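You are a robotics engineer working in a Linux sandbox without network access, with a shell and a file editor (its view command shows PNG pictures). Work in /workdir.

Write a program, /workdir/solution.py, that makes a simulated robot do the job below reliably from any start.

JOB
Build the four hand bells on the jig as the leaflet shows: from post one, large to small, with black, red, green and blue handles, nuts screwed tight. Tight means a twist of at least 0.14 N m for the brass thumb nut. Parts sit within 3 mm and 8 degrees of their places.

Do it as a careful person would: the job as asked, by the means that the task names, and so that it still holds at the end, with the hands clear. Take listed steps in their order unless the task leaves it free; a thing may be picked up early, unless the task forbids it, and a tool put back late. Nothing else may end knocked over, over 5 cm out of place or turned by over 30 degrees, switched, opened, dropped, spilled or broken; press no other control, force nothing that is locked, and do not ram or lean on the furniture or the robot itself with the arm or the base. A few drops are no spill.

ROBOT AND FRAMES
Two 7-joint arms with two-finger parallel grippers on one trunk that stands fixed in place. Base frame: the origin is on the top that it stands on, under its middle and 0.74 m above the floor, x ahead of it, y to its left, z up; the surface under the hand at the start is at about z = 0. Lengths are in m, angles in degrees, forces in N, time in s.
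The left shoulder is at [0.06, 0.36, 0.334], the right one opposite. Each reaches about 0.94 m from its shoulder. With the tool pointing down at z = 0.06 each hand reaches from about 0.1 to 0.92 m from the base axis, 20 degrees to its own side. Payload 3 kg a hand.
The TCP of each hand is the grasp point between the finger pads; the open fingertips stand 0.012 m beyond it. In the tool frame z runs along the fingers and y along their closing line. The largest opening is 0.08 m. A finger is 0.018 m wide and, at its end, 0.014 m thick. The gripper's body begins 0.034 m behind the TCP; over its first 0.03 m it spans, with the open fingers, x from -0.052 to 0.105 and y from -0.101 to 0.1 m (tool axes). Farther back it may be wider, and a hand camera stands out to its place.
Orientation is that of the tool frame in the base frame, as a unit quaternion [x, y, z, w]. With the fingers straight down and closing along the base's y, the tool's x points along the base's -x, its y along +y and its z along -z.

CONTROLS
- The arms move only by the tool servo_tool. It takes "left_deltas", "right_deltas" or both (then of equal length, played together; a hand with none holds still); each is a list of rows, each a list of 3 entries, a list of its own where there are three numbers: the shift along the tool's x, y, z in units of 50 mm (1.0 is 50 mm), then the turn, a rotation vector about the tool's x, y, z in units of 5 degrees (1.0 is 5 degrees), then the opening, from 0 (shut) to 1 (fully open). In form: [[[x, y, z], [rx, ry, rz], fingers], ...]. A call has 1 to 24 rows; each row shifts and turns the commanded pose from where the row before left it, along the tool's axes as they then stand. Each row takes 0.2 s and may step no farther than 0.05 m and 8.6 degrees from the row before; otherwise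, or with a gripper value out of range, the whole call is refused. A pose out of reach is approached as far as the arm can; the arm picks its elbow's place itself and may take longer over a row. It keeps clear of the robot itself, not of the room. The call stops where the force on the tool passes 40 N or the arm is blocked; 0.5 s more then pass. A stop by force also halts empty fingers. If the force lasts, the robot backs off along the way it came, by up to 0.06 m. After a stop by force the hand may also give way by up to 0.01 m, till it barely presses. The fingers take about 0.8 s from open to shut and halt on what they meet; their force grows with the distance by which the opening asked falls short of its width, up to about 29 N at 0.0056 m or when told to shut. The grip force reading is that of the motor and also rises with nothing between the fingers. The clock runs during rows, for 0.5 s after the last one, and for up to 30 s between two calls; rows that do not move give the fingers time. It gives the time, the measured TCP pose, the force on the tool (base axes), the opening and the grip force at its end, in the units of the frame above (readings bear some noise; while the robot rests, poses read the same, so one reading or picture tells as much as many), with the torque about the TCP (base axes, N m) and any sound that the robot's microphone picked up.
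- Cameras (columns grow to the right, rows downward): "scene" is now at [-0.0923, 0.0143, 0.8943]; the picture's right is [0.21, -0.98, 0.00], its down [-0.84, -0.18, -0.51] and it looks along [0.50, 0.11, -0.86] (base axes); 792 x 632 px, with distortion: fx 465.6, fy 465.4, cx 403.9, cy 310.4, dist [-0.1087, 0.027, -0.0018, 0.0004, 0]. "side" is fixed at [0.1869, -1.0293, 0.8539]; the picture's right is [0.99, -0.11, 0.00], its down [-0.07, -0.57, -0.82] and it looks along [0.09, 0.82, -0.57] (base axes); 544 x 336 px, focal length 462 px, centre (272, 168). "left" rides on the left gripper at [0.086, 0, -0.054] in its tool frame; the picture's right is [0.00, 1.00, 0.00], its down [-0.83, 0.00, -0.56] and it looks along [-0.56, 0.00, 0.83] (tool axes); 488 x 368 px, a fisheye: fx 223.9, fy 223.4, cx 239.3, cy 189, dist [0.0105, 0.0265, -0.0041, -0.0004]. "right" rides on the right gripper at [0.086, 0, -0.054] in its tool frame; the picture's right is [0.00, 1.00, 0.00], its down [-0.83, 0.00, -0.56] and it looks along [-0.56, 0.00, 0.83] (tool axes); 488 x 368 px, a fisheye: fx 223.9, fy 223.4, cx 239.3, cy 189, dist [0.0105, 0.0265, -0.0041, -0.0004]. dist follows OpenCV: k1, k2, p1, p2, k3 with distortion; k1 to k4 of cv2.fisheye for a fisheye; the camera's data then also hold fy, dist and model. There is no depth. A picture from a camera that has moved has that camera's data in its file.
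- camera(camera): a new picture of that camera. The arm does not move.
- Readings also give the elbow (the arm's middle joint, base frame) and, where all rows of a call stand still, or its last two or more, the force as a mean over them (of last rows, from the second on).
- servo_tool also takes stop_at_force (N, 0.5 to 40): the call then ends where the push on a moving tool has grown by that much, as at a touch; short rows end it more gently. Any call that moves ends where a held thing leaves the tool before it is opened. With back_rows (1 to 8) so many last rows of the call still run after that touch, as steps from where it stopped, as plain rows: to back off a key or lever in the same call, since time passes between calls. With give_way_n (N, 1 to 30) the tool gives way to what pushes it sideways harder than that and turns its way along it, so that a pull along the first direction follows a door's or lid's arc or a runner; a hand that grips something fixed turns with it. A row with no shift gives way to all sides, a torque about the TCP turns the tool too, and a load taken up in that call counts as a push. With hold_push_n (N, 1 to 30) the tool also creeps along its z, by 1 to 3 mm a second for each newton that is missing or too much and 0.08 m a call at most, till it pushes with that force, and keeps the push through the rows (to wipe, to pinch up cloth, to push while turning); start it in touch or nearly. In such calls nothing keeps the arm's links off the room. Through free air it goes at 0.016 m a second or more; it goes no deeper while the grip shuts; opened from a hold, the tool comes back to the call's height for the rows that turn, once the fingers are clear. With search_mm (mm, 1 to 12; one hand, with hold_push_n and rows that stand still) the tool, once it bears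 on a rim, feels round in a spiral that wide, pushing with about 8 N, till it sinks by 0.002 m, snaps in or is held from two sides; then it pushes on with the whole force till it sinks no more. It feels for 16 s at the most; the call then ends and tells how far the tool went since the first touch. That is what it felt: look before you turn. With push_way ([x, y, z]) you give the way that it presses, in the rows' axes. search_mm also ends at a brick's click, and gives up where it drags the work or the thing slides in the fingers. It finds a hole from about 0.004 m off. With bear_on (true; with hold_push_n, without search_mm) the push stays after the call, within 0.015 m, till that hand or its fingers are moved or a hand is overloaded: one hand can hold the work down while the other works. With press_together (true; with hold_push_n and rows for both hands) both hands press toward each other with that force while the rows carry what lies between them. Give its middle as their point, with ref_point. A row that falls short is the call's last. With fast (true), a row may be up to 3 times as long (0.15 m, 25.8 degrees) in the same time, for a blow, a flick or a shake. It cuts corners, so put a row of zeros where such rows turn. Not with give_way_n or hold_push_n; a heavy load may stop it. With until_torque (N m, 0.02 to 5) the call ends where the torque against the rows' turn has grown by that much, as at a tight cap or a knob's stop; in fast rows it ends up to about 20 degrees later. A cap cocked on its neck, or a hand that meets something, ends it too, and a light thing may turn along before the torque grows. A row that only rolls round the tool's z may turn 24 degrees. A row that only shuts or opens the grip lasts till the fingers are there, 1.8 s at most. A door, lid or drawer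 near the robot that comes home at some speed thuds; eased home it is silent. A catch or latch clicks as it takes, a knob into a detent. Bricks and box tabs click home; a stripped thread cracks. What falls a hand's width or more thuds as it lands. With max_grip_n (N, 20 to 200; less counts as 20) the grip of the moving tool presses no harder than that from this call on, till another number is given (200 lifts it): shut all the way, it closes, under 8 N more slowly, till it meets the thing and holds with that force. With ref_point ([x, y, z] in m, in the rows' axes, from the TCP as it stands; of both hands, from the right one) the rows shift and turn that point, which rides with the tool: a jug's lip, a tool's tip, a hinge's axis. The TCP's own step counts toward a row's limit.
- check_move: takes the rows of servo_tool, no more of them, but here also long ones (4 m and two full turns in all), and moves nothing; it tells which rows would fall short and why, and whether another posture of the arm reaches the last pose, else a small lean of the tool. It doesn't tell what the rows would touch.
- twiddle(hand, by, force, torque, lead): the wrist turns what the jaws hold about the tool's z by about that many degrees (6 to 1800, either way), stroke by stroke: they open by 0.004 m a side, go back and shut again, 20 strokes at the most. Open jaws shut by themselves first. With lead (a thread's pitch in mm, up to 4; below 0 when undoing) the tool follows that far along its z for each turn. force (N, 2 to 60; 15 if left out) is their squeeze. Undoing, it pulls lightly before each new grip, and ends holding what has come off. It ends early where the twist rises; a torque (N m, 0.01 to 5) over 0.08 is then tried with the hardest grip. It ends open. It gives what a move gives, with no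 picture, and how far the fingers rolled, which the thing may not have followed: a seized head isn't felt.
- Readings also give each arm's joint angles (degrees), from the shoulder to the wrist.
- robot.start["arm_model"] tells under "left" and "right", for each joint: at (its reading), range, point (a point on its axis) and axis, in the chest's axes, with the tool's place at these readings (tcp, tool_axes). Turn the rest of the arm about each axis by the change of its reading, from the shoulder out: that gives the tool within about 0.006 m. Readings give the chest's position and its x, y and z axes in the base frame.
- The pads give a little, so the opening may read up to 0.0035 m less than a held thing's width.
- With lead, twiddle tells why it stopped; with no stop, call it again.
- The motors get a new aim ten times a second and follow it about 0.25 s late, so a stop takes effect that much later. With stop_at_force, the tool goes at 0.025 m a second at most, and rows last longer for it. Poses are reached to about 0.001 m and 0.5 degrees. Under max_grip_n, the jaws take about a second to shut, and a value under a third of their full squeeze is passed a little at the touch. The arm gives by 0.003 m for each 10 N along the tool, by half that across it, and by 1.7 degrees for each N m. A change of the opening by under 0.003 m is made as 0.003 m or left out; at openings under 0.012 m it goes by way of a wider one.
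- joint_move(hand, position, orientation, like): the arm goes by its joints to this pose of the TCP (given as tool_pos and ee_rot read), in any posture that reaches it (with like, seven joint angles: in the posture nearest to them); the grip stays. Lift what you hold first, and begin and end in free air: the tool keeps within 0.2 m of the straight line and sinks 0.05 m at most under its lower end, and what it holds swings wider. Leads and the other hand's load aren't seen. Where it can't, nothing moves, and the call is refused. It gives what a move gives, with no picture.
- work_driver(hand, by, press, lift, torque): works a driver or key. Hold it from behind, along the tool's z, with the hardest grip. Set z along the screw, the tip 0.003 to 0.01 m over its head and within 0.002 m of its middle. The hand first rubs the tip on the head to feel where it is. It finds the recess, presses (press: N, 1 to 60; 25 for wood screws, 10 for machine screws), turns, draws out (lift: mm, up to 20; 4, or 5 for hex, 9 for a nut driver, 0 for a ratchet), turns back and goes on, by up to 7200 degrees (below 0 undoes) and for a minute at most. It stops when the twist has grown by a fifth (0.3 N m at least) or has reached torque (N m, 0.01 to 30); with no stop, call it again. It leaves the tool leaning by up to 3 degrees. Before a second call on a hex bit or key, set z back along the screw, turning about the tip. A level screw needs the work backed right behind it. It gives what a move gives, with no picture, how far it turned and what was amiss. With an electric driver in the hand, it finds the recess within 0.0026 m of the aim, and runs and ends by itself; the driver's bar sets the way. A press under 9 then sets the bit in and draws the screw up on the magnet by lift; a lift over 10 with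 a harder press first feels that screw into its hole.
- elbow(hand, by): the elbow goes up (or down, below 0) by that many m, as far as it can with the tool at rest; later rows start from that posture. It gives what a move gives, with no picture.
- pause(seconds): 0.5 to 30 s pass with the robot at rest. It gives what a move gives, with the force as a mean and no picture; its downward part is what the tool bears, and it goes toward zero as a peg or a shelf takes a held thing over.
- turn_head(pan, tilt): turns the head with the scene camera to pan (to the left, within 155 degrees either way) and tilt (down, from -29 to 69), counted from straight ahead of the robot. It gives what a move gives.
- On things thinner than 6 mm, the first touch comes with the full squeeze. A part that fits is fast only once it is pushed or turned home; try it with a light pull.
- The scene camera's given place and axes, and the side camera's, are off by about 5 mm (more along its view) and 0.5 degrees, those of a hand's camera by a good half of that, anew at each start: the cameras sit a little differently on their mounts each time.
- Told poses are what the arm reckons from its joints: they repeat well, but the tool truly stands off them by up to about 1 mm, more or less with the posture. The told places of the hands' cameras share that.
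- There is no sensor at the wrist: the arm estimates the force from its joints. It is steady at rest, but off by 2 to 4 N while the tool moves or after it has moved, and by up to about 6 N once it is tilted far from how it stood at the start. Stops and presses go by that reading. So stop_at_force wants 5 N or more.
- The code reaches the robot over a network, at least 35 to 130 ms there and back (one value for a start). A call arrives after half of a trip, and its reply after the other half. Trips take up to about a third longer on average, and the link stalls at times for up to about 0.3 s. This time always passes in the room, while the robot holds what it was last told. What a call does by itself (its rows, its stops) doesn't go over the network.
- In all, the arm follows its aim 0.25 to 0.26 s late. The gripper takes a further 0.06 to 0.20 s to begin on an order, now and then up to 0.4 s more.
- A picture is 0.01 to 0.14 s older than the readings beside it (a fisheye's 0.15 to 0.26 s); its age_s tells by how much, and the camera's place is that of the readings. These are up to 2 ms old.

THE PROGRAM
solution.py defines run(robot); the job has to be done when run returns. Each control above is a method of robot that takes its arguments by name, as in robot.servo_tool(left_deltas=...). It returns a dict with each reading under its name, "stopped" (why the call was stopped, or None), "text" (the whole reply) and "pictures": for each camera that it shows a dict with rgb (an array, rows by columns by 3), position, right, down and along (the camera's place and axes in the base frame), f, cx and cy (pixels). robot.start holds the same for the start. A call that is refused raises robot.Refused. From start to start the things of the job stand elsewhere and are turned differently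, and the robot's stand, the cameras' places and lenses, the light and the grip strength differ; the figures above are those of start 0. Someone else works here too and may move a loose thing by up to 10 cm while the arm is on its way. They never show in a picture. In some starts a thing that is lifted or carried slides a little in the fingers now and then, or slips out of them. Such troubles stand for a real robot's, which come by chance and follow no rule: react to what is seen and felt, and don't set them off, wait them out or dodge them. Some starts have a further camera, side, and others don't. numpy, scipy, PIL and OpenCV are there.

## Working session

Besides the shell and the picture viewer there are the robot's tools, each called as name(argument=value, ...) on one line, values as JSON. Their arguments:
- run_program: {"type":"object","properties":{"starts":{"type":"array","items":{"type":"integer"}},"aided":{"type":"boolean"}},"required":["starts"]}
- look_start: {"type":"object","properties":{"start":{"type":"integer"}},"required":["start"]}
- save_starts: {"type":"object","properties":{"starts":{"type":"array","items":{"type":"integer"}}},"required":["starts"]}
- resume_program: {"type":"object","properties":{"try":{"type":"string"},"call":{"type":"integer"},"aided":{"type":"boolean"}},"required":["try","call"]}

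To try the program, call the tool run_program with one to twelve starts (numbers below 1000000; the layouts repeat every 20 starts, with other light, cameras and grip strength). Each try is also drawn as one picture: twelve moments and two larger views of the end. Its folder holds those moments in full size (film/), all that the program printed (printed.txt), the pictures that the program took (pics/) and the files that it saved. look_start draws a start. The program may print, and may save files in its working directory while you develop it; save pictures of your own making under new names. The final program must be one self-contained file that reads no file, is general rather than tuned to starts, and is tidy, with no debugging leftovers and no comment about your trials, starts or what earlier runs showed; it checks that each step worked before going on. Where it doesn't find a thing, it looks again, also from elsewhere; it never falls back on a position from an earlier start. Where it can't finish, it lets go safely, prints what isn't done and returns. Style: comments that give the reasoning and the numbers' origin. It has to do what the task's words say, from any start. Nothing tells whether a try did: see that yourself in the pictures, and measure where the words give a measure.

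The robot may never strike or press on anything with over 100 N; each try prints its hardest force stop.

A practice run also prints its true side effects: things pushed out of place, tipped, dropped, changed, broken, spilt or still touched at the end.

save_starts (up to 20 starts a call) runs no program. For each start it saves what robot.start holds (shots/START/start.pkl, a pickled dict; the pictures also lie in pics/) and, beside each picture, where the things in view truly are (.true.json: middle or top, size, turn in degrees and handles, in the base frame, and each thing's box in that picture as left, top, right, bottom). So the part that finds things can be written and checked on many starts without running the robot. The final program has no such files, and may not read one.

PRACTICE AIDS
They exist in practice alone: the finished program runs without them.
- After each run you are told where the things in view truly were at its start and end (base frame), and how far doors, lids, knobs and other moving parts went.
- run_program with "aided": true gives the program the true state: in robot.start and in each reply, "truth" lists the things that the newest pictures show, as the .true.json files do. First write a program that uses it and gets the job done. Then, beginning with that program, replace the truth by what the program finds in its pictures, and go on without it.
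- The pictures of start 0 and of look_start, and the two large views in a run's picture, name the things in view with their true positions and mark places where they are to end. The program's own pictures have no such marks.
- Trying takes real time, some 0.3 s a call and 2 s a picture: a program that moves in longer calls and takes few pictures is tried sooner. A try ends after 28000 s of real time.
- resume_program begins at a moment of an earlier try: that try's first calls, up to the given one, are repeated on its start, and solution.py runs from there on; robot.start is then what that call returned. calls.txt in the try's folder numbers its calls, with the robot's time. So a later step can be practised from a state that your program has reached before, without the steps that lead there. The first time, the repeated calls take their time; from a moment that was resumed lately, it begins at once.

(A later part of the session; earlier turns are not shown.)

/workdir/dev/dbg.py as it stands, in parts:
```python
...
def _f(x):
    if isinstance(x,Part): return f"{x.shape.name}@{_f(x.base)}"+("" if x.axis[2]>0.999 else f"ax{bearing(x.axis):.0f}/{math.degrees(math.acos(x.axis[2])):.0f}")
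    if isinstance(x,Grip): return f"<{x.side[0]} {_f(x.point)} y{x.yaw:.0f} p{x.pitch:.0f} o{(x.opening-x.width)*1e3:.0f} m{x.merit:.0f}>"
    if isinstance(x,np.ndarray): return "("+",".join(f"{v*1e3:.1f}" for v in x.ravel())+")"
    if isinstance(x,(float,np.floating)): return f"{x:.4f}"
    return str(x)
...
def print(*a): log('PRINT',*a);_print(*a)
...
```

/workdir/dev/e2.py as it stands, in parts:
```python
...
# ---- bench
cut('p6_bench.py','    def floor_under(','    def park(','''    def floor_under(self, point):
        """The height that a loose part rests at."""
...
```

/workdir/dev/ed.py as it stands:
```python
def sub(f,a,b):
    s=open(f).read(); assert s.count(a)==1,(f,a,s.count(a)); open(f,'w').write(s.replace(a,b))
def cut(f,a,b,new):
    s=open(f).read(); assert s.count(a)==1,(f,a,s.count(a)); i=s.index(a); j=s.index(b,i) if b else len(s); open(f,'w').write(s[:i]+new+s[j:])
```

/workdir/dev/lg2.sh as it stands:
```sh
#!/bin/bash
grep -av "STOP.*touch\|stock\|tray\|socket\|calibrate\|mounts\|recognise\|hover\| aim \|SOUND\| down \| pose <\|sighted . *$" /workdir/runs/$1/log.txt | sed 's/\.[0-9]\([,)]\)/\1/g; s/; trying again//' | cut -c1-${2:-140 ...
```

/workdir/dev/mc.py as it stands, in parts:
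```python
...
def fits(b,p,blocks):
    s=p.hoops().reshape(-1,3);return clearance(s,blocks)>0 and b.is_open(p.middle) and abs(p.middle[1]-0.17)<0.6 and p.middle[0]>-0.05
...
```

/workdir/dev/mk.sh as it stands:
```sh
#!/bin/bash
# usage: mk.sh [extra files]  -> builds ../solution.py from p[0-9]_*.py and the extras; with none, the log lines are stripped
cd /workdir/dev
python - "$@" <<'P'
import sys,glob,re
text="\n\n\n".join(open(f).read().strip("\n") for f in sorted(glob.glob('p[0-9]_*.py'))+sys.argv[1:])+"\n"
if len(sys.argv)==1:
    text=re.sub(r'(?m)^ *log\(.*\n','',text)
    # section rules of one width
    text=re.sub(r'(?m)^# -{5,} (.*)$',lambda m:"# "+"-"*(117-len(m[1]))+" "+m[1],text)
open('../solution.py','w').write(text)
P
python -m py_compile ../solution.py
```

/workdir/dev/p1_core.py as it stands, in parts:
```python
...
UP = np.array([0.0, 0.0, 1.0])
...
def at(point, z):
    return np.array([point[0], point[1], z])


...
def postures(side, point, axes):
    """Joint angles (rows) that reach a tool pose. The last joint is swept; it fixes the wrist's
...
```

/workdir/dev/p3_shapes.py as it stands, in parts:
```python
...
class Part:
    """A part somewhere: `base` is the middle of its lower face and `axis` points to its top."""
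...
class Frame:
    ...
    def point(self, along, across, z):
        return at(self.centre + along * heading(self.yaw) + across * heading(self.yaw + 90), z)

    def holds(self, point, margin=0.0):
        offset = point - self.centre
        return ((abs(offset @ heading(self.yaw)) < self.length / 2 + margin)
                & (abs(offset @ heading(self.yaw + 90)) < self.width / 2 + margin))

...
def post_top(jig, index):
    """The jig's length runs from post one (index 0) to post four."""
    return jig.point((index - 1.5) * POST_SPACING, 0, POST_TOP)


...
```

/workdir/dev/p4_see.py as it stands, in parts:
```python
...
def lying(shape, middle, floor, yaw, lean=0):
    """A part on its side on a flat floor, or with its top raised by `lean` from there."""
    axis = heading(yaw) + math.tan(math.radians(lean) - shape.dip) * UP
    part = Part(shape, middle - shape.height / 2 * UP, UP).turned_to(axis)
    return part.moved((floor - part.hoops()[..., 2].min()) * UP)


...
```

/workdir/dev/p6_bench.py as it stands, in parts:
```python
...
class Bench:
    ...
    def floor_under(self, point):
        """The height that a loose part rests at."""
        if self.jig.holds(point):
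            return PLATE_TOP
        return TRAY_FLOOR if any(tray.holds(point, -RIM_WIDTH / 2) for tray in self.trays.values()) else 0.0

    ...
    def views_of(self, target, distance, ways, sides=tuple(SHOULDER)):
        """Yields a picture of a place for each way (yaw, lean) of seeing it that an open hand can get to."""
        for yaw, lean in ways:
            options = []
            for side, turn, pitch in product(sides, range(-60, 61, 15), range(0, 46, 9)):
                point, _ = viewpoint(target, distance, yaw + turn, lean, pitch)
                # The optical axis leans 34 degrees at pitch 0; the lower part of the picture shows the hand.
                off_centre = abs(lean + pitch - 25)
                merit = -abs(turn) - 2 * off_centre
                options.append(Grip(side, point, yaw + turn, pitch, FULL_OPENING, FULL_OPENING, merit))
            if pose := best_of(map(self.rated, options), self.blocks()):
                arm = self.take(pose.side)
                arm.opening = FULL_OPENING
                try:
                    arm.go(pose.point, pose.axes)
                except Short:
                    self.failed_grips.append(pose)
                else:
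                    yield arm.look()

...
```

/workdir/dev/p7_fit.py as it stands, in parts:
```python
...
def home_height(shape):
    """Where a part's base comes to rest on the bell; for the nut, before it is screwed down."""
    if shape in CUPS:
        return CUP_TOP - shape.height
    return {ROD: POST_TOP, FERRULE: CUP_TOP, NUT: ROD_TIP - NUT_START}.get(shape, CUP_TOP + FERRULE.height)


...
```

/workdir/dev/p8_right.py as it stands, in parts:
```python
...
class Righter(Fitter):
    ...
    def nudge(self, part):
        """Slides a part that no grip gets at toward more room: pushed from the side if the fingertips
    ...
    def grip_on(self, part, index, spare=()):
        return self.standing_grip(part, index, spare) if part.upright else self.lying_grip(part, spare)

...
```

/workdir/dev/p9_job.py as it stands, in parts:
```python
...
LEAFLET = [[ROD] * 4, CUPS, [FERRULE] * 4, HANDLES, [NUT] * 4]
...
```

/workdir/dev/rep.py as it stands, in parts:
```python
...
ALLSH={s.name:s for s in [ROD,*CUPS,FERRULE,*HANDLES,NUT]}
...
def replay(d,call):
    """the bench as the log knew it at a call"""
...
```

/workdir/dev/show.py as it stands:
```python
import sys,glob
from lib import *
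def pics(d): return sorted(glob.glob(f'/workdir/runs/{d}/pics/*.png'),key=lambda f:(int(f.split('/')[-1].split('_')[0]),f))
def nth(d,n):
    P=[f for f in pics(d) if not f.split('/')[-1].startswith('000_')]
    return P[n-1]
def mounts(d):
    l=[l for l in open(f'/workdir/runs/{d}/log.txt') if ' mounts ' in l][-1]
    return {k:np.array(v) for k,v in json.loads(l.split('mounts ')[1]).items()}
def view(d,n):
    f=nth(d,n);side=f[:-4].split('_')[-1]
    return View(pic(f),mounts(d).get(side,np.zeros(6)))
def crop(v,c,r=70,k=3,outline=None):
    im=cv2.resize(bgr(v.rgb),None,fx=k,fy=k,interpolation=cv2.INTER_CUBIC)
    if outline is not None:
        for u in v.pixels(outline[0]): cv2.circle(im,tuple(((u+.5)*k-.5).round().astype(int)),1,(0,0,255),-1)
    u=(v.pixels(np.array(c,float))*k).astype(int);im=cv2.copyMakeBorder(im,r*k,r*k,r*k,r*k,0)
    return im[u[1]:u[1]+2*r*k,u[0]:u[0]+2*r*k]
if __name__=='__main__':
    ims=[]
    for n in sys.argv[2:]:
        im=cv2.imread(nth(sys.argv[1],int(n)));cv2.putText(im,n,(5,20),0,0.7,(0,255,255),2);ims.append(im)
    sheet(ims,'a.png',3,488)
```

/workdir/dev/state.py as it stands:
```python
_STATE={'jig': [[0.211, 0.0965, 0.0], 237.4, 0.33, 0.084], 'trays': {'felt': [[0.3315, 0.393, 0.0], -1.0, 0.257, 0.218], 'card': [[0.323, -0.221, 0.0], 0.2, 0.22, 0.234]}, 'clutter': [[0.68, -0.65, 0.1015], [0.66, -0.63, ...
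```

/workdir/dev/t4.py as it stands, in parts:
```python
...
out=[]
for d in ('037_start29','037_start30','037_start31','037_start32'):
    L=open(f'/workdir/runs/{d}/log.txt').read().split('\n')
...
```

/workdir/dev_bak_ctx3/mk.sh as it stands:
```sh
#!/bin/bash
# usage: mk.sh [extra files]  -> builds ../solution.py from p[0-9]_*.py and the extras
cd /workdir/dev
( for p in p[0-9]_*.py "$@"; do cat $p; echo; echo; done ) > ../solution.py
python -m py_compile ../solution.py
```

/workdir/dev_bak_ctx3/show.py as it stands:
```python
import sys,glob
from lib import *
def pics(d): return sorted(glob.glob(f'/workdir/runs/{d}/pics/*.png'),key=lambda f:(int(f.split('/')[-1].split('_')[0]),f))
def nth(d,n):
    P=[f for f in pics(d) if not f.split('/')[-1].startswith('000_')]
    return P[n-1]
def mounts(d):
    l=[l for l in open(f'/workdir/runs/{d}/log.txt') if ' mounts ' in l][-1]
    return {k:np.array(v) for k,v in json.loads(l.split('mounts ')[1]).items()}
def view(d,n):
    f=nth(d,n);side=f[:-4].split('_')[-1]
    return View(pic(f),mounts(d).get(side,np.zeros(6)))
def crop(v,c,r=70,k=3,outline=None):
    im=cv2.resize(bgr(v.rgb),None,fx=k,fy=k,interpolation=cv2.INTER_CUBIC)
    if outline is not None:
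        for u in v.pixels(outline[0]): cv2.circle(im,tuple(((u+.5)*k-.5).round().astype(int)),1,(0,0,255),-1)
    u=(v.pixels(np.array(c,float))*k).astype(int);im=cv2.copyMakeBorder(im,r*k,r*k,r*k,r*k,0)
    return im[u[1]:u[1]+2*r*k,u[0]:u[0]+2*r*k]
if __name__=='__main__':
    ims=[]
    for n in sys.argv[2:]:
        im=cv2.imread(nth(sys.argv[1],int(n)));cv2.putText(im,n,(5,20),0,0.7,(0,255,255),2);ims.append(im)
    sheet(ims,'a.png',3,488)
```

```bash
cd /workdir/dev; grep -a "^c3[4-8][0-9] " /workdir/runs/037_start29/log.txt | cut -c1-330; sed -n '352,357p' /workdir/runs/037_start29/calls.txt; python show.py 037_start29 57 58 59 60 61 62
```

```text
c348 p58 tray 0.6074
c348 p58 stock (325.5,-122.0,0.0) 0.0000 black handle@(372.0,-145.5,6.0) nut@(260.5,-96.0,6.0) nut@(260.5,-43.5,6.0) nut@(285.1,-201.5,16.4)ax-74/90 green handle@(367.0,-199.0,6.0) nut@(320.4,-103.6,16.3)ax-108/90 ferrule@(323.6,-37.0,6.0) ferrule@(360.7,-92.6,6.0) ferrule@(244.7,-148.8,6.0)
c348 p58 sighted 0 ferrule@(323.6,-37.0,6.0) ferrule@(360.7,-92.6,6.0) ferrule@(244.7,-148.8,6.0)
c348 p58 chosen ferrule@(323.6,-37.0,6.0) <r (323.6,-37.0,19.5) y75 p0 o12 m117>
c351 p58 hover <r (323.6,-37.0,19.5) y75 p0 o12 m117>
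c352 p59 recognise ferrule@(323.6,-37.0,6.0) ferrule@(323.5,-36.3,6.0) 0.7671 0.1641
c355 p59 STOP servo_tool stopped in row 13 (right hand): touch 
c355 p59 PRINT Setback: the hand met something on its way down to the ferrule
c363 p61 tray 0.5988
c363 p61 stock (325.5,-122.0,0.0) 0.0000 black handle@(372.0,-145.5,6.0) nut@(260.0,-43.5,6.0) nut@(260.0,-96.0,6.0) nut@(285.1,-202.0,16.4)ax-74/90 green handle@(366.5,-199.5,6.0) nut@(320.4,-103.6,16.3)ax-108/90 blue handle@(415.0,-37.5,6.0) red handle@(431.5,6.5,0.0) ferrule@(323.6,-37.0,6.0) ferrule@(360.8,-92.3,6.0) ferrule
c363 p61 sighted 0 ferrule@(323.6,-37.0,6.0) ferrule@(360.8,-92.3,6.0) ferrule@(244.3,-149.0,6.0)
c363 p61 chosen ferrule@(360.8,-92.3,6.0) <r (360.8,-92.3,21.4) y90 p15 o6 m84>
c366 p61 hover <r (360.8,-92.3,21.4) y90 p15 o6 m84>
c367 p62 recognise ferrule@(360.8,-92.3,6.0) ferrule@(359.8,-92.4,6.0) 0.6156 0.8993
c371 p62 gap ferrule@(359.8,-92.4,6.0) 0.0178 <r (359.8,-92.4,21.4) y90 p15 o6 m84>
c372 p62 pose <r (295.3,229.0,120.0) y135 p15 o12 m116>
c376 p63 aim 1 (295.8,228.5,147.0) (-0.9,3.2,0.0) 0.4203
c380 p63 STOP servo_tool stopped in row 8 (right hand): touch l
c380 p63 peck 0 0 0 (0.3,0.7,0.4) 0.0178
c384 p63 STOP servo_tool stopped in row 8 (right hand): touch l
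c384 p63 peck 1.4000 0 0 (-0.9,1.9,0.3) 0.0178
c388 p63 peck -1.4000 0 0 (0.9,-0.4,-8.2) 0.0178
c389 p63 STOP servo_tool stopped in row 2 (right hand): touch l
c389 p63 down (0.3,3.4,33.5)
352 543.9 s camera
353 544.7 s servo_tool
354 545.5 s servo_tool
355 548.8 s servo_tool
356 550.8 s servo_tool
357 552.4 s joint_move
```

View /workdir/dev/a.png

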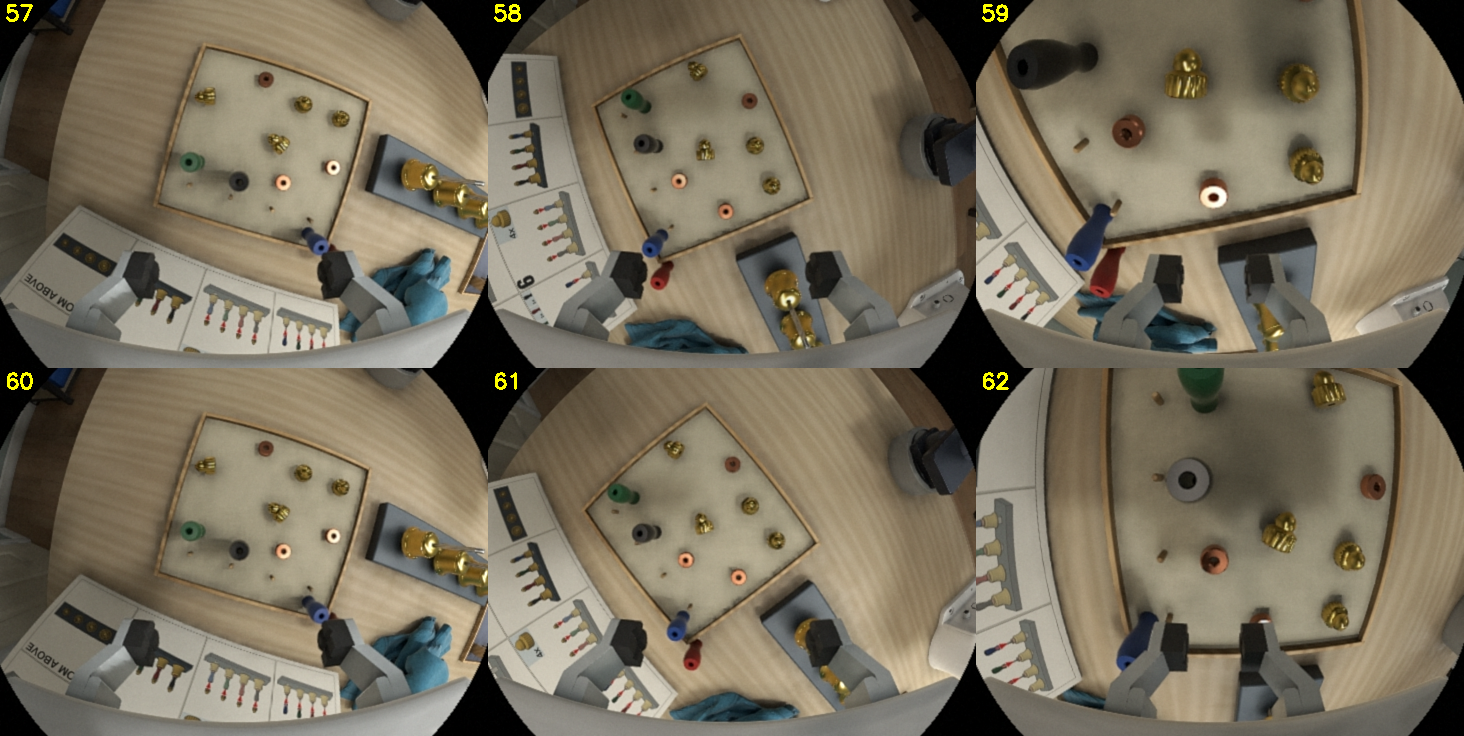

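```bash
cd /workdir/dev
cat > e1.py <<'E'
from ed import *
sub('p6_bench.py','''                # The optical axis leans 34 degrees at pitch 0; the lower part of the picture shows the hand.
                off_centre = abs(lean + pitch - 25)''','''                # The optical axis leans 34 degrees at pitch 0, and the middle of what the hand leaves
                # free of the picture is 18 degrees above it.
                off_centre = abs(lean + pitch - 16)''')
E
python e1.py; grep -n "^def lying" -A14 p3_shapes.py p4_see.py | head -30; grep -a "recognise\|gap" /workdir/runs/037_start30/log.txt | cut -c1-60 | awk 'NR%6==0' | head -20; cat > mc2.py <<'E'
from mc import *
class Stop(Exception): pass
def can_nudge(b,p):
    def take(side): raise Stop
    b.take=take
    try: return b.nudge(p)
    except Stop: return True
rng=np.random.default_rng(2);name=sys.argv[1];shape=ALLSH[name];out={}
stage={'ferrule':2,'green handle':3,'nut':4,'large cup':1}[name]
for d in ('037_start29','037_start30'):
    b=replay(d,100000);b.bells=[[Part(LEAFLET[k][i],at(post_top(b.jig,i),home_height(LEAFLET[k][i])),UP) for k in range(stage+(i<2))] for i in range(4)]
    for k in b.loose: b.loose[k]=[]
    blocks=b.blocks()
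    for i in range(int(sys.argv[2])):
        while True:
            a,c=rng.uniform(-.2,.2),rng.uniform(-.09,.09);m=b.jig.point(a,c,0)
            p=lying(shape,m,b.floor_under(m)+0.0003,rng.uniform(0,360))
            if fits(b,p,blocks): break
        t=time.time();g=b.grip_on(p,0)
        r=('rights' if g.rights else 'flat') if g else 'nudge' if can_nudge(b,p) else 'none'
        k=('plate' if b.jig.holds(m) else 'table',r);out[k]=out.get(k,0)+1
        if r=='none': print(d[-2:],f"{a*1e3:.0f},{c*1e3:.0f}",_f(p),f"{time.time()-t:.1f}s")
print(name,sorted(out.items()))
E
(timeout 550 python mc2.py "green handle" 25 > o1.txt &  timeout 550 python mc2.py nut 25 > o2.txt; wait); cat o1.txt o2.txt
```

```text
p4_see.py:142:def lying(shape, middle, floor, yaw, lean=0):
p4_see.py-143-    """A part on its side on a flat floor, or with its top raised by `lean` from there."""
p4_see.py-144-    axis = heading(yaw) + math.tan(math.radians(lean) - shape.dip) * UP
p4_see.py-145-    part = Part(shape, middle - shape.height / 2 * UP, UP).turned_to(axis)
p4_see.py-146-    return part.moved((floor - part.hoops()[..., 2].min()) * UP)
p4_see.py-147-
p4_see.py-148-
p4_see.py-149-def disc(diameter):
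p4_see.py-150-    size = 2 * round(diameter / 2) + 1
p4_see.py-151-    return cv2.getStructuringElement(cv2.MORPH_ELLIPSE, (size, size))
p4_see.py-152-
p4_see.py-153-
p4_see.py-154-def colour_map(view, colour, grid):
p4_see.py-155-    """A colour's likeness on a level grid, with gaps of up to 6 mm (highlights, bores) filled in."""
p4_see.py-156-    pitch = grid[0, 1, 0] - grid[0, 0, 0]
c125 p21 recognise rod@(208.7,123.4,70.0) rod@(206.9,124.3,7
c183 p31 recognise rod@(278.0,-16.3,70.0) rod@(277.9,-15.8,7
c241 p41 recognise large cup@(206.9,124.3,30.0) large cup@(2
c309 p51 recognise smallest cup@(277.9,-15.8,38.0) smallest 
c381 p61 recognise ferrule@(206.9,124.3,75.0) ferrule@(206.8
c455 p71 recognise ferrule@(277.9,-15.8,75.0) ferrule@(278.4
c597 p87 gap black handle@(162.4,-119.0,0.0) 0.0217 <r (162.
c657 p97 gap green handle@(382.3,-295.5,6.0) 0.0220 <r (382.
c777 p114 recognise green handle@(342.5,-162.5,6.0) green ha
c1135 p188 gap blue handle@(447.2,-114.9,0.0) 0.0220 <r (447
c1243 p201 gap nut@(276.1,-156.0,16.4)ax86/90 0.0198 <l (276
c1401 p217 gap nut@(329.8,-243.5,16.3)ax26/90 0.0201 <l (336Traceback (most recent call last):
  File "/workdir/dev/mc2.py", line 22, in <module>
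    if r=='none': print(d[-2:],f"{a*1e3:.0f},{c*1e3:.0f}",_f(p),f"{time.time()-t:.1f}s")
                                                          ^^
NameError: name '_f' is not defined. Did you mean: 'f'?
Traceback (most recent call last):
  File "/workdir/dev/mc2.py", line 22, in <module>
    if r=='none': print(d[-2:],f"{a*1e3:.0f},{c*1e3:.0f}",_f(p),f"{time.time()-t:.1f}s")
                                                          ^^
NameError: name '_f' is not defined. Did you mean: 'f'?
```

```bash
cd /workdir/dev; sed -i 's/^class Stop/exec(open("dbg.py").read().split("_N=")[0])\nclass Stop/' mc2.py; (OMP_NUM_THREADS=1 timeout 550 python mc2.py "green handle" 25 > o1.txt &  OMP_NUM_THREADS=1 timeout 550 python mc2.py nut 25 > o2.txt; wait); cat o1.txt o2.txt
```

```text
29 -95,-36 green handle@(248.5,309.7,31.0)ax-67/88 10.1s
29 -125,-80 green handle@(219.0,289.7,9.0)ax99/88 7.9s
29 -73,76 green handle@(396.9,258.5,9.0)ax170/88 14.5s
29 -160,-83 green handle@(219.7,375.0,9.0)ax-107/88 4.6s
29 -155,-86 green handle@(195.6,368.0,9.0)ax-60/88 4.7s
29 76,10 green handle@(279.8,108.1,31.0)ax15/88 14.3s
29 -82,77 green handle@(366.3,297.4,9.0)ax-78/88 13.7s
29 19,-38 green handle@(236.6,155.0,31.0)ax38/88 9.8s
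29 -122,-78 green handle@(204.4,335.0,9.0)ax-61/88 7.9s
29 -107,-78 green handle@(204.1,275.3,9.0)ax61/88 8.2s
29 64,78 green handle@(388.6,106.1,9.0)ax127/88 27.0s
30 47,-61 green handle@(193.1,-6.9,8.9)ax93/88 8.4s
30 -136,-58 green handle@(122.7,160.6,9.0)ax110/88 0.7s
30 -80,-80 green handle@(118.1,150.5,9.0)ax-88/88 2.9s
30 -148,-57 green handle@(104.3,221.3,9.0)ax-79/88 0.6s
30 -190,-81 green handle@(83.0,244.3,9.0)ax-123/88 0.5s
30 -97,-41 green handle@(171.8,153.2,31.0)ax171/88 2.9s
30 -96,-86 green handle@(118.2,159.5,9.0)ax-117/88 0.9s
green handle [(('plate', 'flat'), 1), (('plate', 'none'), 4), (('plate', 'nudge'), 1), (('plate', 'rights'), 3), (('table', 'flat'), 19), (('table', 'none'), 14), (('table', 'nudge'), 6), (('table', 'rights'), 2)]
29 -95,-36 nut@(253.8,297.4,32.7)ax-67/90 11.6s
29 -125,-80 nut@(216.9,303.0,10.7)ax99/90 10.9s
29 4,70 nut@(363.4,198.4,10.7)ax-81/90 17.8s
29 -73,76 nut@(383.7,261.0,10.7)ax170/90 21.2s
29 7,17 nut@(303.7,193.4,32.7)ax-50/90 10.1s
29 -160,-83 nut@(215.7,362.2,10.7)ax-107/90 5.7s
29 -155,-86 nut@(202.4,356.3,10.7)ax-60/90 4.6s
29 76,10 nut@(292.9,111.6,32.7)ax15/90 17.1s
29 -82,77 nut@(369.2,284.2,10.7)ax-78/90 23.9s
29 45,-39 nut@(245.8,151.9,32.6)ax-33/90 18.3s
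29 24,38 nut@(329.0,155.1,32.6)ax69/90 24.7s
29 19,-38 nut@(247.2,163.3,32.7)ax38/90 16.6s
29 -56,36 nut@(319.8,240.0,32.7)ax31/90 12.3s
29 77,70 nut@(364.8,100.9,10.7)ax87/90 44.3s
30 -122,-78 nut@(95.9,173.7,10.7)ax-61/90 0.8s
30 -107,-78 nut@(102.0,139.0,10.7)ax61/90 1.8s
30 -182,22 nut@(177.3,260.9,10.7)ax177/90 4.4s
30 -136,-58 nut@(118.0,173.2,10.7)ax110/90 0.7s
30 -32,-42 nut@(175.4,111.3,32.7)ax-96/90 11.5s
30 -80,-80 nut@(118.6,137.0,10.6)ax-88/90 3.0s
30 -191,-32 nut@(110.0,257.9,10.7)ax-80/90 1.7s
nut [(('plate', 'flat'), 4), (('plate', 'none'), 8), (('plate', 'nudge'), 1), (('table', 'flat'), 17), (('table', 'none'), 13), (('table', 'nudge'), 5), (('table', 'rights'), 2)]
```

```bash
cd /workdir/dev; for f in /workdir/runs/0{29,3[0-7]}_*/log.txt; do echo "== $(basename $(dirname $f))"; grep -a "gap \|STOP.*left the tool\|closely\|chosen\|slipped" $f | awk '/gap /{g=$0} /left the tool|slipped/{print "  " substr(g,1,90); print "  " substr($0,1,60); n=1; next} n&&/chosen/{print "    -> " substr($0,1,100); n=0}'; done
```

```text
== 029_start13
  c205 p34 gap largest cup@(346.5,345.7,6.0) 0.0387 <l (346.5,345.7,41.0) y0 p15 o12 m100>
  c206 p34 STOP servo_tool stopped in row 4 (left hand): the h
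    -> c234 p39 chosen largest cup@(350.6,349.4,6.0) <r (350.6,349.4,41.0) y30 p0 o12 m117>
== 029_start14
  c940 p154 gap ferrule@(342.2,-61.4,6.0) 0.0175 <r (342.2,-61.4,19.5) y45 p0 o12 m117>
  c943 p154 STOP joint_move stopped (right hand): the held thi
    -> c951 p156 chosen ferrule@(319.2,-171.0,6.0) <r (319.2,-171.0,21.4) y105 p15 o12 m105>
== 029_start7
== 032_start13
  c621 p96 gap nut@(369.2,-255.1,16.3)ax68/90 0.0200 <l (371.1,-250.6,22.0) y248 p-22 o8 m16
  c622 p96 STOP servo_tool stopped in row 4 (left hand): the h
    -> c650 p101 chosen nut@(362.7,-264.9,16.4)ax72/90 <l (365.1,-257.5,22.0) y252 p-22 o12 m161>
== 032_start14
  c905 p132 gap nut@(327.6,-119.5,6.0) 0.0200 <r (327.6,-119.5,19.5) y330 p0 o12 m117>
  c908 p132 STOP joint_move stopped (right hand): the held thi
    -> c930 p137 chosen nut@(280.5,-75.5,16.3)ax92/90 <r (280.1,-65.7,22.5) y92 p35 o12 m230>
== 032_start7
  c1004 p148 gap nut@(338.0,-73.0,6.0) 0.0203 <r (338.0,-73.0,19.5) y0 p0 o12 m117>
  c1070 p156 STOP servo_tool stopped in row 4 (left hand): the
  c1070 p156 gap nut@(239.6,-214.5,16.3)ax140/90 0.0238 <l (230.0,-206.5,29.5) y230 p0 o16 m
  c1071 p156 PRINT the nut slipped out of the fingers; trying 
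    -> c1109 p161 chosen nut@(242.2,-211.4,16.3)ax141/90 <l (237.9,-207.9,29.5) y321 p0 o12 m-24>
== 033_start7
== 034_start21
  c377 p59 gap ferrule@(417.6,5.5,0.0) 0.0179 <r (417.6,5.5,13.5) y90 p0 o12 m97>
  c378 p59 STOP servo_tool stopped in row 3 (right hand): the 
    -> c388 p61 chosen ferrule@(205.9,-151.4,0.0) <l (205.9,-151.4,15.4) y180 p-15 o12 m79>
== 034_start22
== 034_start33
== 034_start34
  c905 p131 gap nut@(334.6,-97.2,16.4)ax-64/90 0.0201 <r (339.5,-107.6,22.3) y-64 p45 o12 m2
  c907 p131 STOP joint_move stopped (right hand): the held thi
    -> c914 p133 chosen nut@(364.5,-85.5,6.0) <r (364.5,-85.5,21.4) y0 p15 o12 m111>
== 035_start23
== 035_start24
== 035_start25
== 035_start26
== 035_start28
== 037_start29
== 037_start30
  c478 p74 gap black handle@(236.5,-202.7,6.0) 0.0205 <r (236.5,-202.7,46.0) y45 p30 o12 m10
  c479 p74 STOP servo_tool stopped in row 5 (right hand): the 
    -> c508 p79 chosen black handle@(249.2,-209.0,14.7)ax-106/88 <l (238.8,-234.0,19.5) y-1 p0 o42 m8>
== 037_start31
== 037_start32
  c738 p111 gap nut@(271.9,-176.9,6.0) 0.0202 <r (271.9,-176.9,22.4) y0 p30 o12 m105>
  c740 p111 STOP joint_move stopped (right hand): the held thi
    -> c761 p116 chosen nut@(358.1,-111.9,16.4)ax114/90 <r (354.1,-103.0,22.5) y114 p35 o7 m218>
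  c866 p130 gap nut@(346.2,-105.6,6.0) 0.0202 <r (346.2,-105.6,19.5) y0 p0 o12 m117>
  c867 p130 STOP servo_tool stopped in row 4 (right hand): the
    -> c888 p135 chosen nut@(264.4,-19.8,16.4)ax174/90 <l (251.5,-23.6,22.5) y264 p40 o11 m-69>
```

```bash
cd /workdir/dev; ./mk.sh dbg.py
```

```text
(no output)
```

run_program(starts=[35,37,38,39], aided=true)

```text
start 35: the program ran to its end; ended at 2510 s after 1151 calls; force stops 0; side effects: none; picture: runs/038_start35/film.png
truly, at the start (base frame, m): hand bell jig middle [0.248, 0.097, 0.035], turned 106.0 degrees; clapper rod middle [0.439, 0.471, 0.078], turned -101.0 degrees; bell cup middle [0.347, 0.344, 0.031], turned 126.0 degrees; copper ferrule middle [0.288, -0.137, 0.011], turned -99.0 degrees; black bell handle middle [0.39, -0.155, 0.032], turned -129.0 degrees; clapper rod middle [0.43, 0.422, 0.078], turned -101.0 degrees; bell cup middle [0.267, 0.478, 0.029], turned 79.0 degrees; copper ferrule middle [0.295, -0.19, 0.011], turned 101.0 degrees; red bell handle middle [0.403, -0.094, 0.026], turned 1.0 degrees; clapper rod middle [0.42, 0.373, 0.078], turned -101.0 degrees; bell cup middle [0.356, 0.461, 0.027], turned 79.0 degrees; copper ferrule middle [0.204, -0.129, 0.005], turned -172.0 degrees; green bell handle middle [0.369, -0.325, 0.032], turned 40.0 degrees; clapper rod middle [0.41, 0.324, 0.078], turned -101.0 degrees; bell cup middle [0.257, 0.367, 0.025], turned -1.0 degrees; copper ferrule middle [0.289, -0.308, 0.011], turned -38.0 degrees
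truly, at the end (base frame, m): hand bell jig middle [0.248, 0.097, 0.035], turned 106.0 degrees; bell cup middle [0.28, -0.016, 0.05], turned -17.0 degrees; copper ferrule middle [0.279, -0.016, 0.08], turned -9.0 degrees; black bell handle middle [0.28, -0.015, 0.111], turned -61.0 degrees; bell cup middle [0.259, 0.059, 0.053], turned 70.0 degrees; copper ferrule middle [0.217, 0.211, 0.08], turned 72.0 degrees; red bell handle middle [0.258, 0.059, 0.111], turned -11.0 degrees; bell cup middle [0.237, 0.135, 0.054], turned 3.0 degrees; copper ferrule middle [0.237, 0.135, 0.08], turned 152.0 degrees; green bell handle middle [0.237, 0.135, 0.111], turned -50.0 degrees; clapper rod middle [0.279, -0.016, 0.102], turned 11.0 degrees; bell cup middle [0.216, 0.21, 0.056], turned 89.0 degrees; copper ferrule middle [0.258, 0.059, 0.08], turned 69.0 degrees; blue bell handle middle [0.217, 0.209, 0.111], turned 114.0 degrees; brass thumb nut middle [0.238, 0.135, 0.149], turned -142.0 degrees; brass thumb nut middle [0.279, -0.016, 0.149], turned 87.0 degrees
Setback: the largest cup is not where it was seen
Setback: the right arm was stopped: stopped in row 4 (right hand): the held thing left the tool; the commanded pose is now the measured one
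Setback: the left arm was stopped: stopped (left hand): the held thing left the tool; the commanded pose is now the measured one
All four bells are built and their nuts are tight.

start 37: the program ran to its end; ended at 2396 s after 1186 calls; force stops 1, the hardest at 40 N; side effects: none; picture: runs/038_start37/film.png
truly, at the start (base frame, m): hand bell jig middle [0.331, 0.193, 0.035], turned 90.0 degrees; clapper rod middle [0.43, 0.57, 0.078], turned -90.0 degrees; bell cup middle [0.35, 0.447, 0.031], turned 90.0 degrees; copper ferrule middle [0.346, -0.093, 0.011], turned 85.0 degrees; black bell handle middle [0.383, -0.143, 0.032], turned 26.0 degrees; clapper rod middle [0.43, 0.52, 0.078], turned -90.0 degrees; bell cup middle [0.26, 0.543, 0.029], turned 90.0 degrees; copper ferrule middle [0.272, -0.023, 0.011], turned -47.0 degrees; red bell handle middle [0.411, -0.05, 0.032], turned -42.0 degrees; clapper rod middle [0.43, 0.47, 0.078], turned -90.0 degrees; bell cup middle [0.35, 0.543, 0.027], turned 90.0 degrees; copper ferrule middle [0.411, 0.006, 0.005], turned -110.0 degrees; green bell handle middle [0.326, -0.143, 0.032], turned 91.0 degrees; clapper rod middle [0.43, 0.42, 0.078], turned -90.0 degrees; bell cup middle [0.279, 0.473, 0.025], turned -171.0 degrees; copper ferrule middle [0.445, -0.23, 0.005], turned 0.0 degrees
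truly, at the end (base frame, m): hand bell jig middle [0.331, 0.193, 0.035], turned 90.0 degrees; clapper rod middle [0.332, 0.31, 0.102], turned -95.0 degrees; bell cup middle [0.331, 0.077, 0.05], turned 39.0 degrees; copper ferrule middle [0.332, 0.154, 0.08], turned -137.0 degrees; black bell handle middle [0.33, 0.076, 0.111], turned 164.0 degrees; clapper rod middle [0.331, 0.232, 0.102], turned -5.0 degrees; bell cup middle [0.331, 0.155, 0.053], turned 0.0 degrees; copper ferrule middle [0.331, 0.077, 0.08], turned 53.0 degrees; red bell handle middle [0.073, 0.043, 0.01], turned -24.0 degrees; clapper rod middle [0.331, 0.154, 0.102], turned -90.0 degrees; bell cup middle [0.331, 0.232, 0.054], turned -80.0 degrees; copper ferrule middle [0.331, 0.231, 0.08], turned -90.0 degrees; green bell handle middle [0.33, 0.233, 0.111], turned 21.0 degrees; clapper rod middle [0.33, 0.076, 0.102], turned 175.0 degrees; bell cup middle [0.331, 0.31, 0.056], turned -161.0 degrees; copper ferrule middle [0.332, 0.311, 0.08], turned 136.0 degrees
Setback: the right arm was stopped: stopped in row 5 (right hand): the held thing left the tool; the commanded pose is now the measured one
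Setback: the right arm was stopped: stopped (right hand): the held thing left the tool; the commanded pose is now the measured one
Setback: no red handle is to be seen within reach
Setback: no red handle is to be seen within reach
Setback: the nut on post 3 did not get tight: the force on the tool passed its limit at 40 N (the readings are from after the stop); the commanded pose is now the measured one
Not done: bell 2 lacks: red handle, nut

start 38: the program ran to its end; ended at 2295 s after 1128 calls; force stops 0; side effects: none; picture: runs/038_start38/film.png
truly, at the start (base frame, m): hand bell jig middle [0.26, 0.201, 0.035], turned 85.0 degrees; clapper rod middle [0.43, 0.57, 0.078], turned -90.0 degrees; bell cup middle [0.35, 0.447, 0.031], turned 90.0 degrees; copper ferrule middle [0.351, -0.034, 0.011], turned -141.0 degrees; black bell handle middle [0.307, -0.117, 0.032], turned 85.0 degrees; clapper rod middle [0.43, 0.52, 0.078], turned -90.0 degrees; bell cup middle [0.26, 0.543, 0.029], turned 90.0 degrees; copper ferrule middle [0.345, -0.081, 0.011], turned 19.0 degrees; red bell handle middle [0.257, -0.249, 0.026], turned -84.0 degrees; clapper rod middle [0.43, 0.47, 0.078], turned -90.0 degrees; bell cup middle [0.332, 0.576, 0.027], turned 90.0 degrees; copper ferrule middle [0.363, -0.154, 0.011], turned -177.0 degrees; green bell handle middle [0.377, -0.186, 0.032], turned 174.0 degrees; clapper rod middle [0.43, 0.42, 0.078], turned -90.0 degrees; bell cup middle [0.247, 0.442, 0.025], turned -27.0 degrees; copper ferrule middle [0.399, -0.225, 0.011], turned 175.0 degrees
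truly, at the end (base frame, m): hand bell jig middle [0.26, 0.201, 0.035], turned 85.0 degrees; clapper rod middle [0.27, 0.318, 0.102], turned -94.0 degrees; bell cup middle [0.25, 0.084, 0.05], turned 40.0 degrees; black bell handle middle [0.25, 0.084, 0.111], turned 130.0 degrees; clapper rod middle [0.263, 0.24, 0.102], turned -9.0 degrees; bell cup middle [0.256, 0.162, 0.052], turned 11.0 degrees; red bell handle middle [0.257, 0.162, 0.111], turned 85.0 degrees; clapper rod middle [0.257, 0.162, 0.102], turned -9.0 degrees; bell cup middle [0.263, 0.239, 0.054], turned -69.0 degrees; green bell handle middle [0.263, 0.239, 0.111], turned 157.0 degrees; clapper rod middle [0.25, 0.084, 0.102], turned -10.0 degrees; bell cup middle [0.27, 0.318, 0.057], turned -28.0 degrees; copper ferrule middle [0.499, -0.068, 0.005], turned -46.0 degrees; blue bell handle middle [0.206, -0.076, 0.026], turned 77.0 degrees; brass thumb nut middle [0.263, 0.24, 0.149], turned 47.0 degrees; brass thumb nut middle [0.25, 0.084, 0.149], turned 100.0 degrees
Setback: the large cup is not where it was seen
Setback: the right arm was stopped: stopped (right hand): the held thing left the tool; the commanded pose is now the measured one
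Setback: no ferrule is to be seen within reach
Setback: no ferrule is to be seen within reach
Not done: bell 4 lacks: ferrule, blue handle, nut

start 39: the program ran to its end; ended at 2130 s after 914 calls; force stops 0; side effects: none; picture: runs/038_start39/film.png
truly, at the start (base frame, m): hand bell jig middle [0.295, 0.19, 0.035], turned -90.0 degrees; clapper rod middle [0.416, 0.586, 0.078], turned -86.0 degrees; bell cup middle [0.331, 0.431, 0.031], turned 154.0 degrees; copper ferrule middle [0.325, -0.044, 0.011], turned 90.0 degrees; black bell handle middle [0.358, -0.119, 0.032], turned 178.0 degrees; clapper rod middle [0.419, 0.536, 0.078], turned -86.0 degrees; bell cup middle [0.248, 0.549, 0.029], turned 94.0 degrees; copper ferrule middle [0.298, -0.086, 0.011], turned -49.0 degrees; red bell handle middle [0.419, -0.143, 0.032], turned 140.0 degrees; clapper rod middle [0.422, 0.486, 0.078], turned -86.0 degrees; bell cup middle [0.356, 0.547, 0.027], turned -118.0 degrees; copper ferrule middle [0.448, -0.076, 0.005], turned 146.0 degrees; green bell handle middle [0.395, -0.25, 0.026], turned 159.0 degrees; clapper rod middle [0.425, 0.436, 0.078], turned -86.0 degrees; bell cup middle [0.239, 0.43, 0.025], turned 5.0 degrees; copper ferrule middle [0.382, -0.2, 0.011], turned 92.0 degrees
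truly, at the end (base frame, m): hand bell jig middle [0.295, 0.19, 0.035], turned -90.0 degrees; clapper rod middle [0.295, 0.073, 0.102], turned -95.0 degrees; bell cup middle [0.295, 0.308, 0.05], turned 120.0 degrees; copper ferrule middle [0.296, 0.307, 0.08], turned -136.0 degrees; black bell handle middle [0.295, 0.307, 0.111], turned 127.0 degrees; clapper rod middle [0.295, 0.151, 0.102], turned 176.0 degrees; bell cup middle [0.295, 0.229, 0.052], turned 55.0 degrees; copper ferrule middle [0.294, 0.229, 0.08], turned -35.0 degrees; red bell handle middle [0.295, 0.228, 0.111], turned 158.0 degrees; clapper rod middle [0.295, 0.229, 0.102], turned -5.0 degrees; bell cup middle [0.295, 0.152, 0.054], turned -117.0 degrees; green bell handle middle [0.296, 0.151, 0.111], turned 171.0 degrees; clapper rod middle [0.295, 0.307, 0.102], turned -4.0 degrees; bell cup middle [0.295, 0.073, 0.056], turned -116.0 degrees; blue bell handle middle [0.295, 0.073, 0.111], turned 124.0 degrees; brass thumb nut middle [0.295, 0.151, 0.149], turned -105.0 degrees
Setback: the left arm was stopped: stopped in row 5 (left hand): the held thing left the tool; the commanded pose is now the measured one
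All four bells are built and their nuts are tight.
```

```bash
cd /workdir/dev; ./lg2.sh 038_start37 150 | grep -a -B3 -A14 "left the tool" | grep -av "STOP" | head -60; grep -a "twiddle" /workdir/runs/038_start37/log.txt | cut -c1-150; echo; ./lg2.sh 038_start38 150 | grep -a -B3 -A22 "STOP.*left the tool"
```

```text
c494 p78 sighted 0 red handle@(412,-50,6)
c494 p78 chosen red handle@(412,-50,6) <r (412,-50,46) y0 p0 o12 m117>
c502 p79 gap red handle@(412,-50,6) 0.0204 <r (412,-50,46) y0 p0 o12 m117>
c503 p79 PRINT Setback: the right arm was stopped: stopped in row 5 (right hand): the held thing left the tool; the commanded pose is now the measured
c511 p81 sighted 0 red handle@(411,-63,14)ax-88/88
c524 p84 closely 3 red handle@(411,-63,14)ax-88/88 red handle@(409,-64,14)ax-86/88 0.6514
c524 p84 chosen red handle@(409,-64,14)ax-86/88 <r (414,-90,19) y4 p0 o40 m51>
c531 p84 gap red handle@(409,-64,14)ax-86/88 0.0521 <r (414,-90,19) y4 p0 o40 m51>
c532 p84 set_down <r (173,14,13) y160 p0 o12 m147> red handle@(167,-11,9)ax70/88
c533 p84 PRINT Setback: the right arm was stopped: stopped (right hand): the held thing left the tool; the commanded pose is now the measured one
c557 p88 sighted 2 red handle@(61,19,8)ax66/88
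c561 p89 closely 1 red handle@(61,19,8)ax66/88 red handle@(62,19,8)ax66/88 0.6261
c561 p89 chosen red handle@(62,19,8)ax66/88 None
c666 p105 sighted 10
c680 p107 sighted 11
c689 p109 sighted 12
c697 p111 sighted 13
c705 p113 sighted 14
c705 p113 PRINT Setback: no red handle is to be seen within reach
c719 p115 sighted 1 red handle@(62,19,8)ax66/88
c723 p116 closely 1 red handle@(62,19,8)ax66/88 red handle@(62,19,8)ax66/88 0.6290
c723 p116 chosen red handle@(62,19,8)ax66/88 None
c846 p134 sighted 10
c860 p136 sighted 11
c997 p158 twiddle 0 900.0000 (330.4,76.4,149.9) [-0.13, -0.31, 0.09] 0.0328
c998 p158 twiddle 0 1800.0000 (330.0,77.0,147.9) [-0.18, -0.38, 0.09] 0.0319
c999 p158 STOP twiddle the twist at the wrist rose to the torque asked for
c999 p158 twiddle 0 2149.0000 (329.3,76.9,147.9) [-0.11, -0.1, -0.08] 0.0314
c1055 p164 twiddle 2 900.0000 (331.3,232.2,150.9) [-0.01, -0.15, -0.04] 0.0319
c1056 p164 twiddle 2 1800.0000 (332.3,233.3,149.5) [-0.06, -0.24, -0.14] 0.0316
c1057 p164 STOP twiddle the force on the tool passed its limit at 40 N (the readings are from 
c1057 p164 twiddle 2 2124.0000 (332.8,232.8,149.5) [-0.38, -0.33, 0.03] 0.0196
c1066 p165 STOP twiddle the twist at the wrist rose to the torque asked for
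c1066 p165 twiddle 2 2154.0000 (329.1,231.7,152.4) [-0.31, -0.37, 0.02] 0.0319
c1175 p181 twiddle 3 900.0000 (332.0,310.0,150.1) [-0.13, -0.37, 0.15] 0.0325
c1176 p181 twiddle 3 1800.0000 (331.7,310.4,149.4) [-0.19, -0.07, 0.08] 0.0325
c1177 p181 STOP twiddle the twist at the wrist rose to the torque asked for
c1177 p181 twiddle 3 2266.0000 (331.6,310.6,149.2) [-0.3, -0.19, -0.03] 0.0328

c455 p71 sighted 0 ferrule@(397,-226,6)
c455 p71 chosen ferrule@(397,-226,6) <r (397,-223,21) y270 p15 o8 m57>
c464 p72 gap ferrule@(398,-224,6) 0.0175 <r (398,-221,21) y270 p15 o8 m57>
c467 p72 STOP joint_move stopped (right hand): the held thing left the tool; the commanded pose
c467 p72 PRINT Setback: the right arm was stopped: stopped (right hand): the held thing left the tool; the commanded pose is now the measured one
c475 p74 sighted 0 ferrule@(493,-62,8)ax-1/90
c479 p75 closely 1 ferrule@(493,-62,8)ax-1/90 ferrule@(493,-61,8)ax-1/90 0.5954
c479 p75 chosen ferrule@(493,-61,8)ax-1/90 None
c479 p75 nudge ferrule@(493,-61,8)ax-1/90 (-26,-15,0) True <l (498,-55,32) y195 p30 o0 m-59>
c492 p75 nudged (-21,-13,-8) [-0, -2, 0.6]
c509 p77 sighted 0 ferrule@(498,-68,0)
c513 p78 closely 1 ferrule@(498,-68,0) ferrule@(497,-67,0) 0.6232
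c513 p78 chosen ferrule@(497,-67,0) None
c513 p78 sighted 1 ferrule@(467,-76,8)ax-1/90 ferrule@(497,-67,0)
c525 p81 closely 3 ferrule@(467,-76,8)ax-1/90 ferrule@(498,-68,0) 0.5046
c525 p81 chosen ferrule@(498,-68,0) None
c529 p82 closely 1 ferrule@(497,-67,0) ferrule@(497,-67,0) 0.6380
c529 p82 chosen ferrule@(497,-67,0) None
c655 p100 sighted 10
c664 p102 sighted 11
c673 p104 sighted 12
c683 p106 sighted 13
c691 p108 sighted 14
c691 p108 PRINT Setback: no ferrule is to be seen within reach
c705 p110 sighted 0 ferrule@(498,-68,0)
c709 p111 closely 1 ferrule@(498,-68,0) ferrule@(497,-67,0) 0.6377
```

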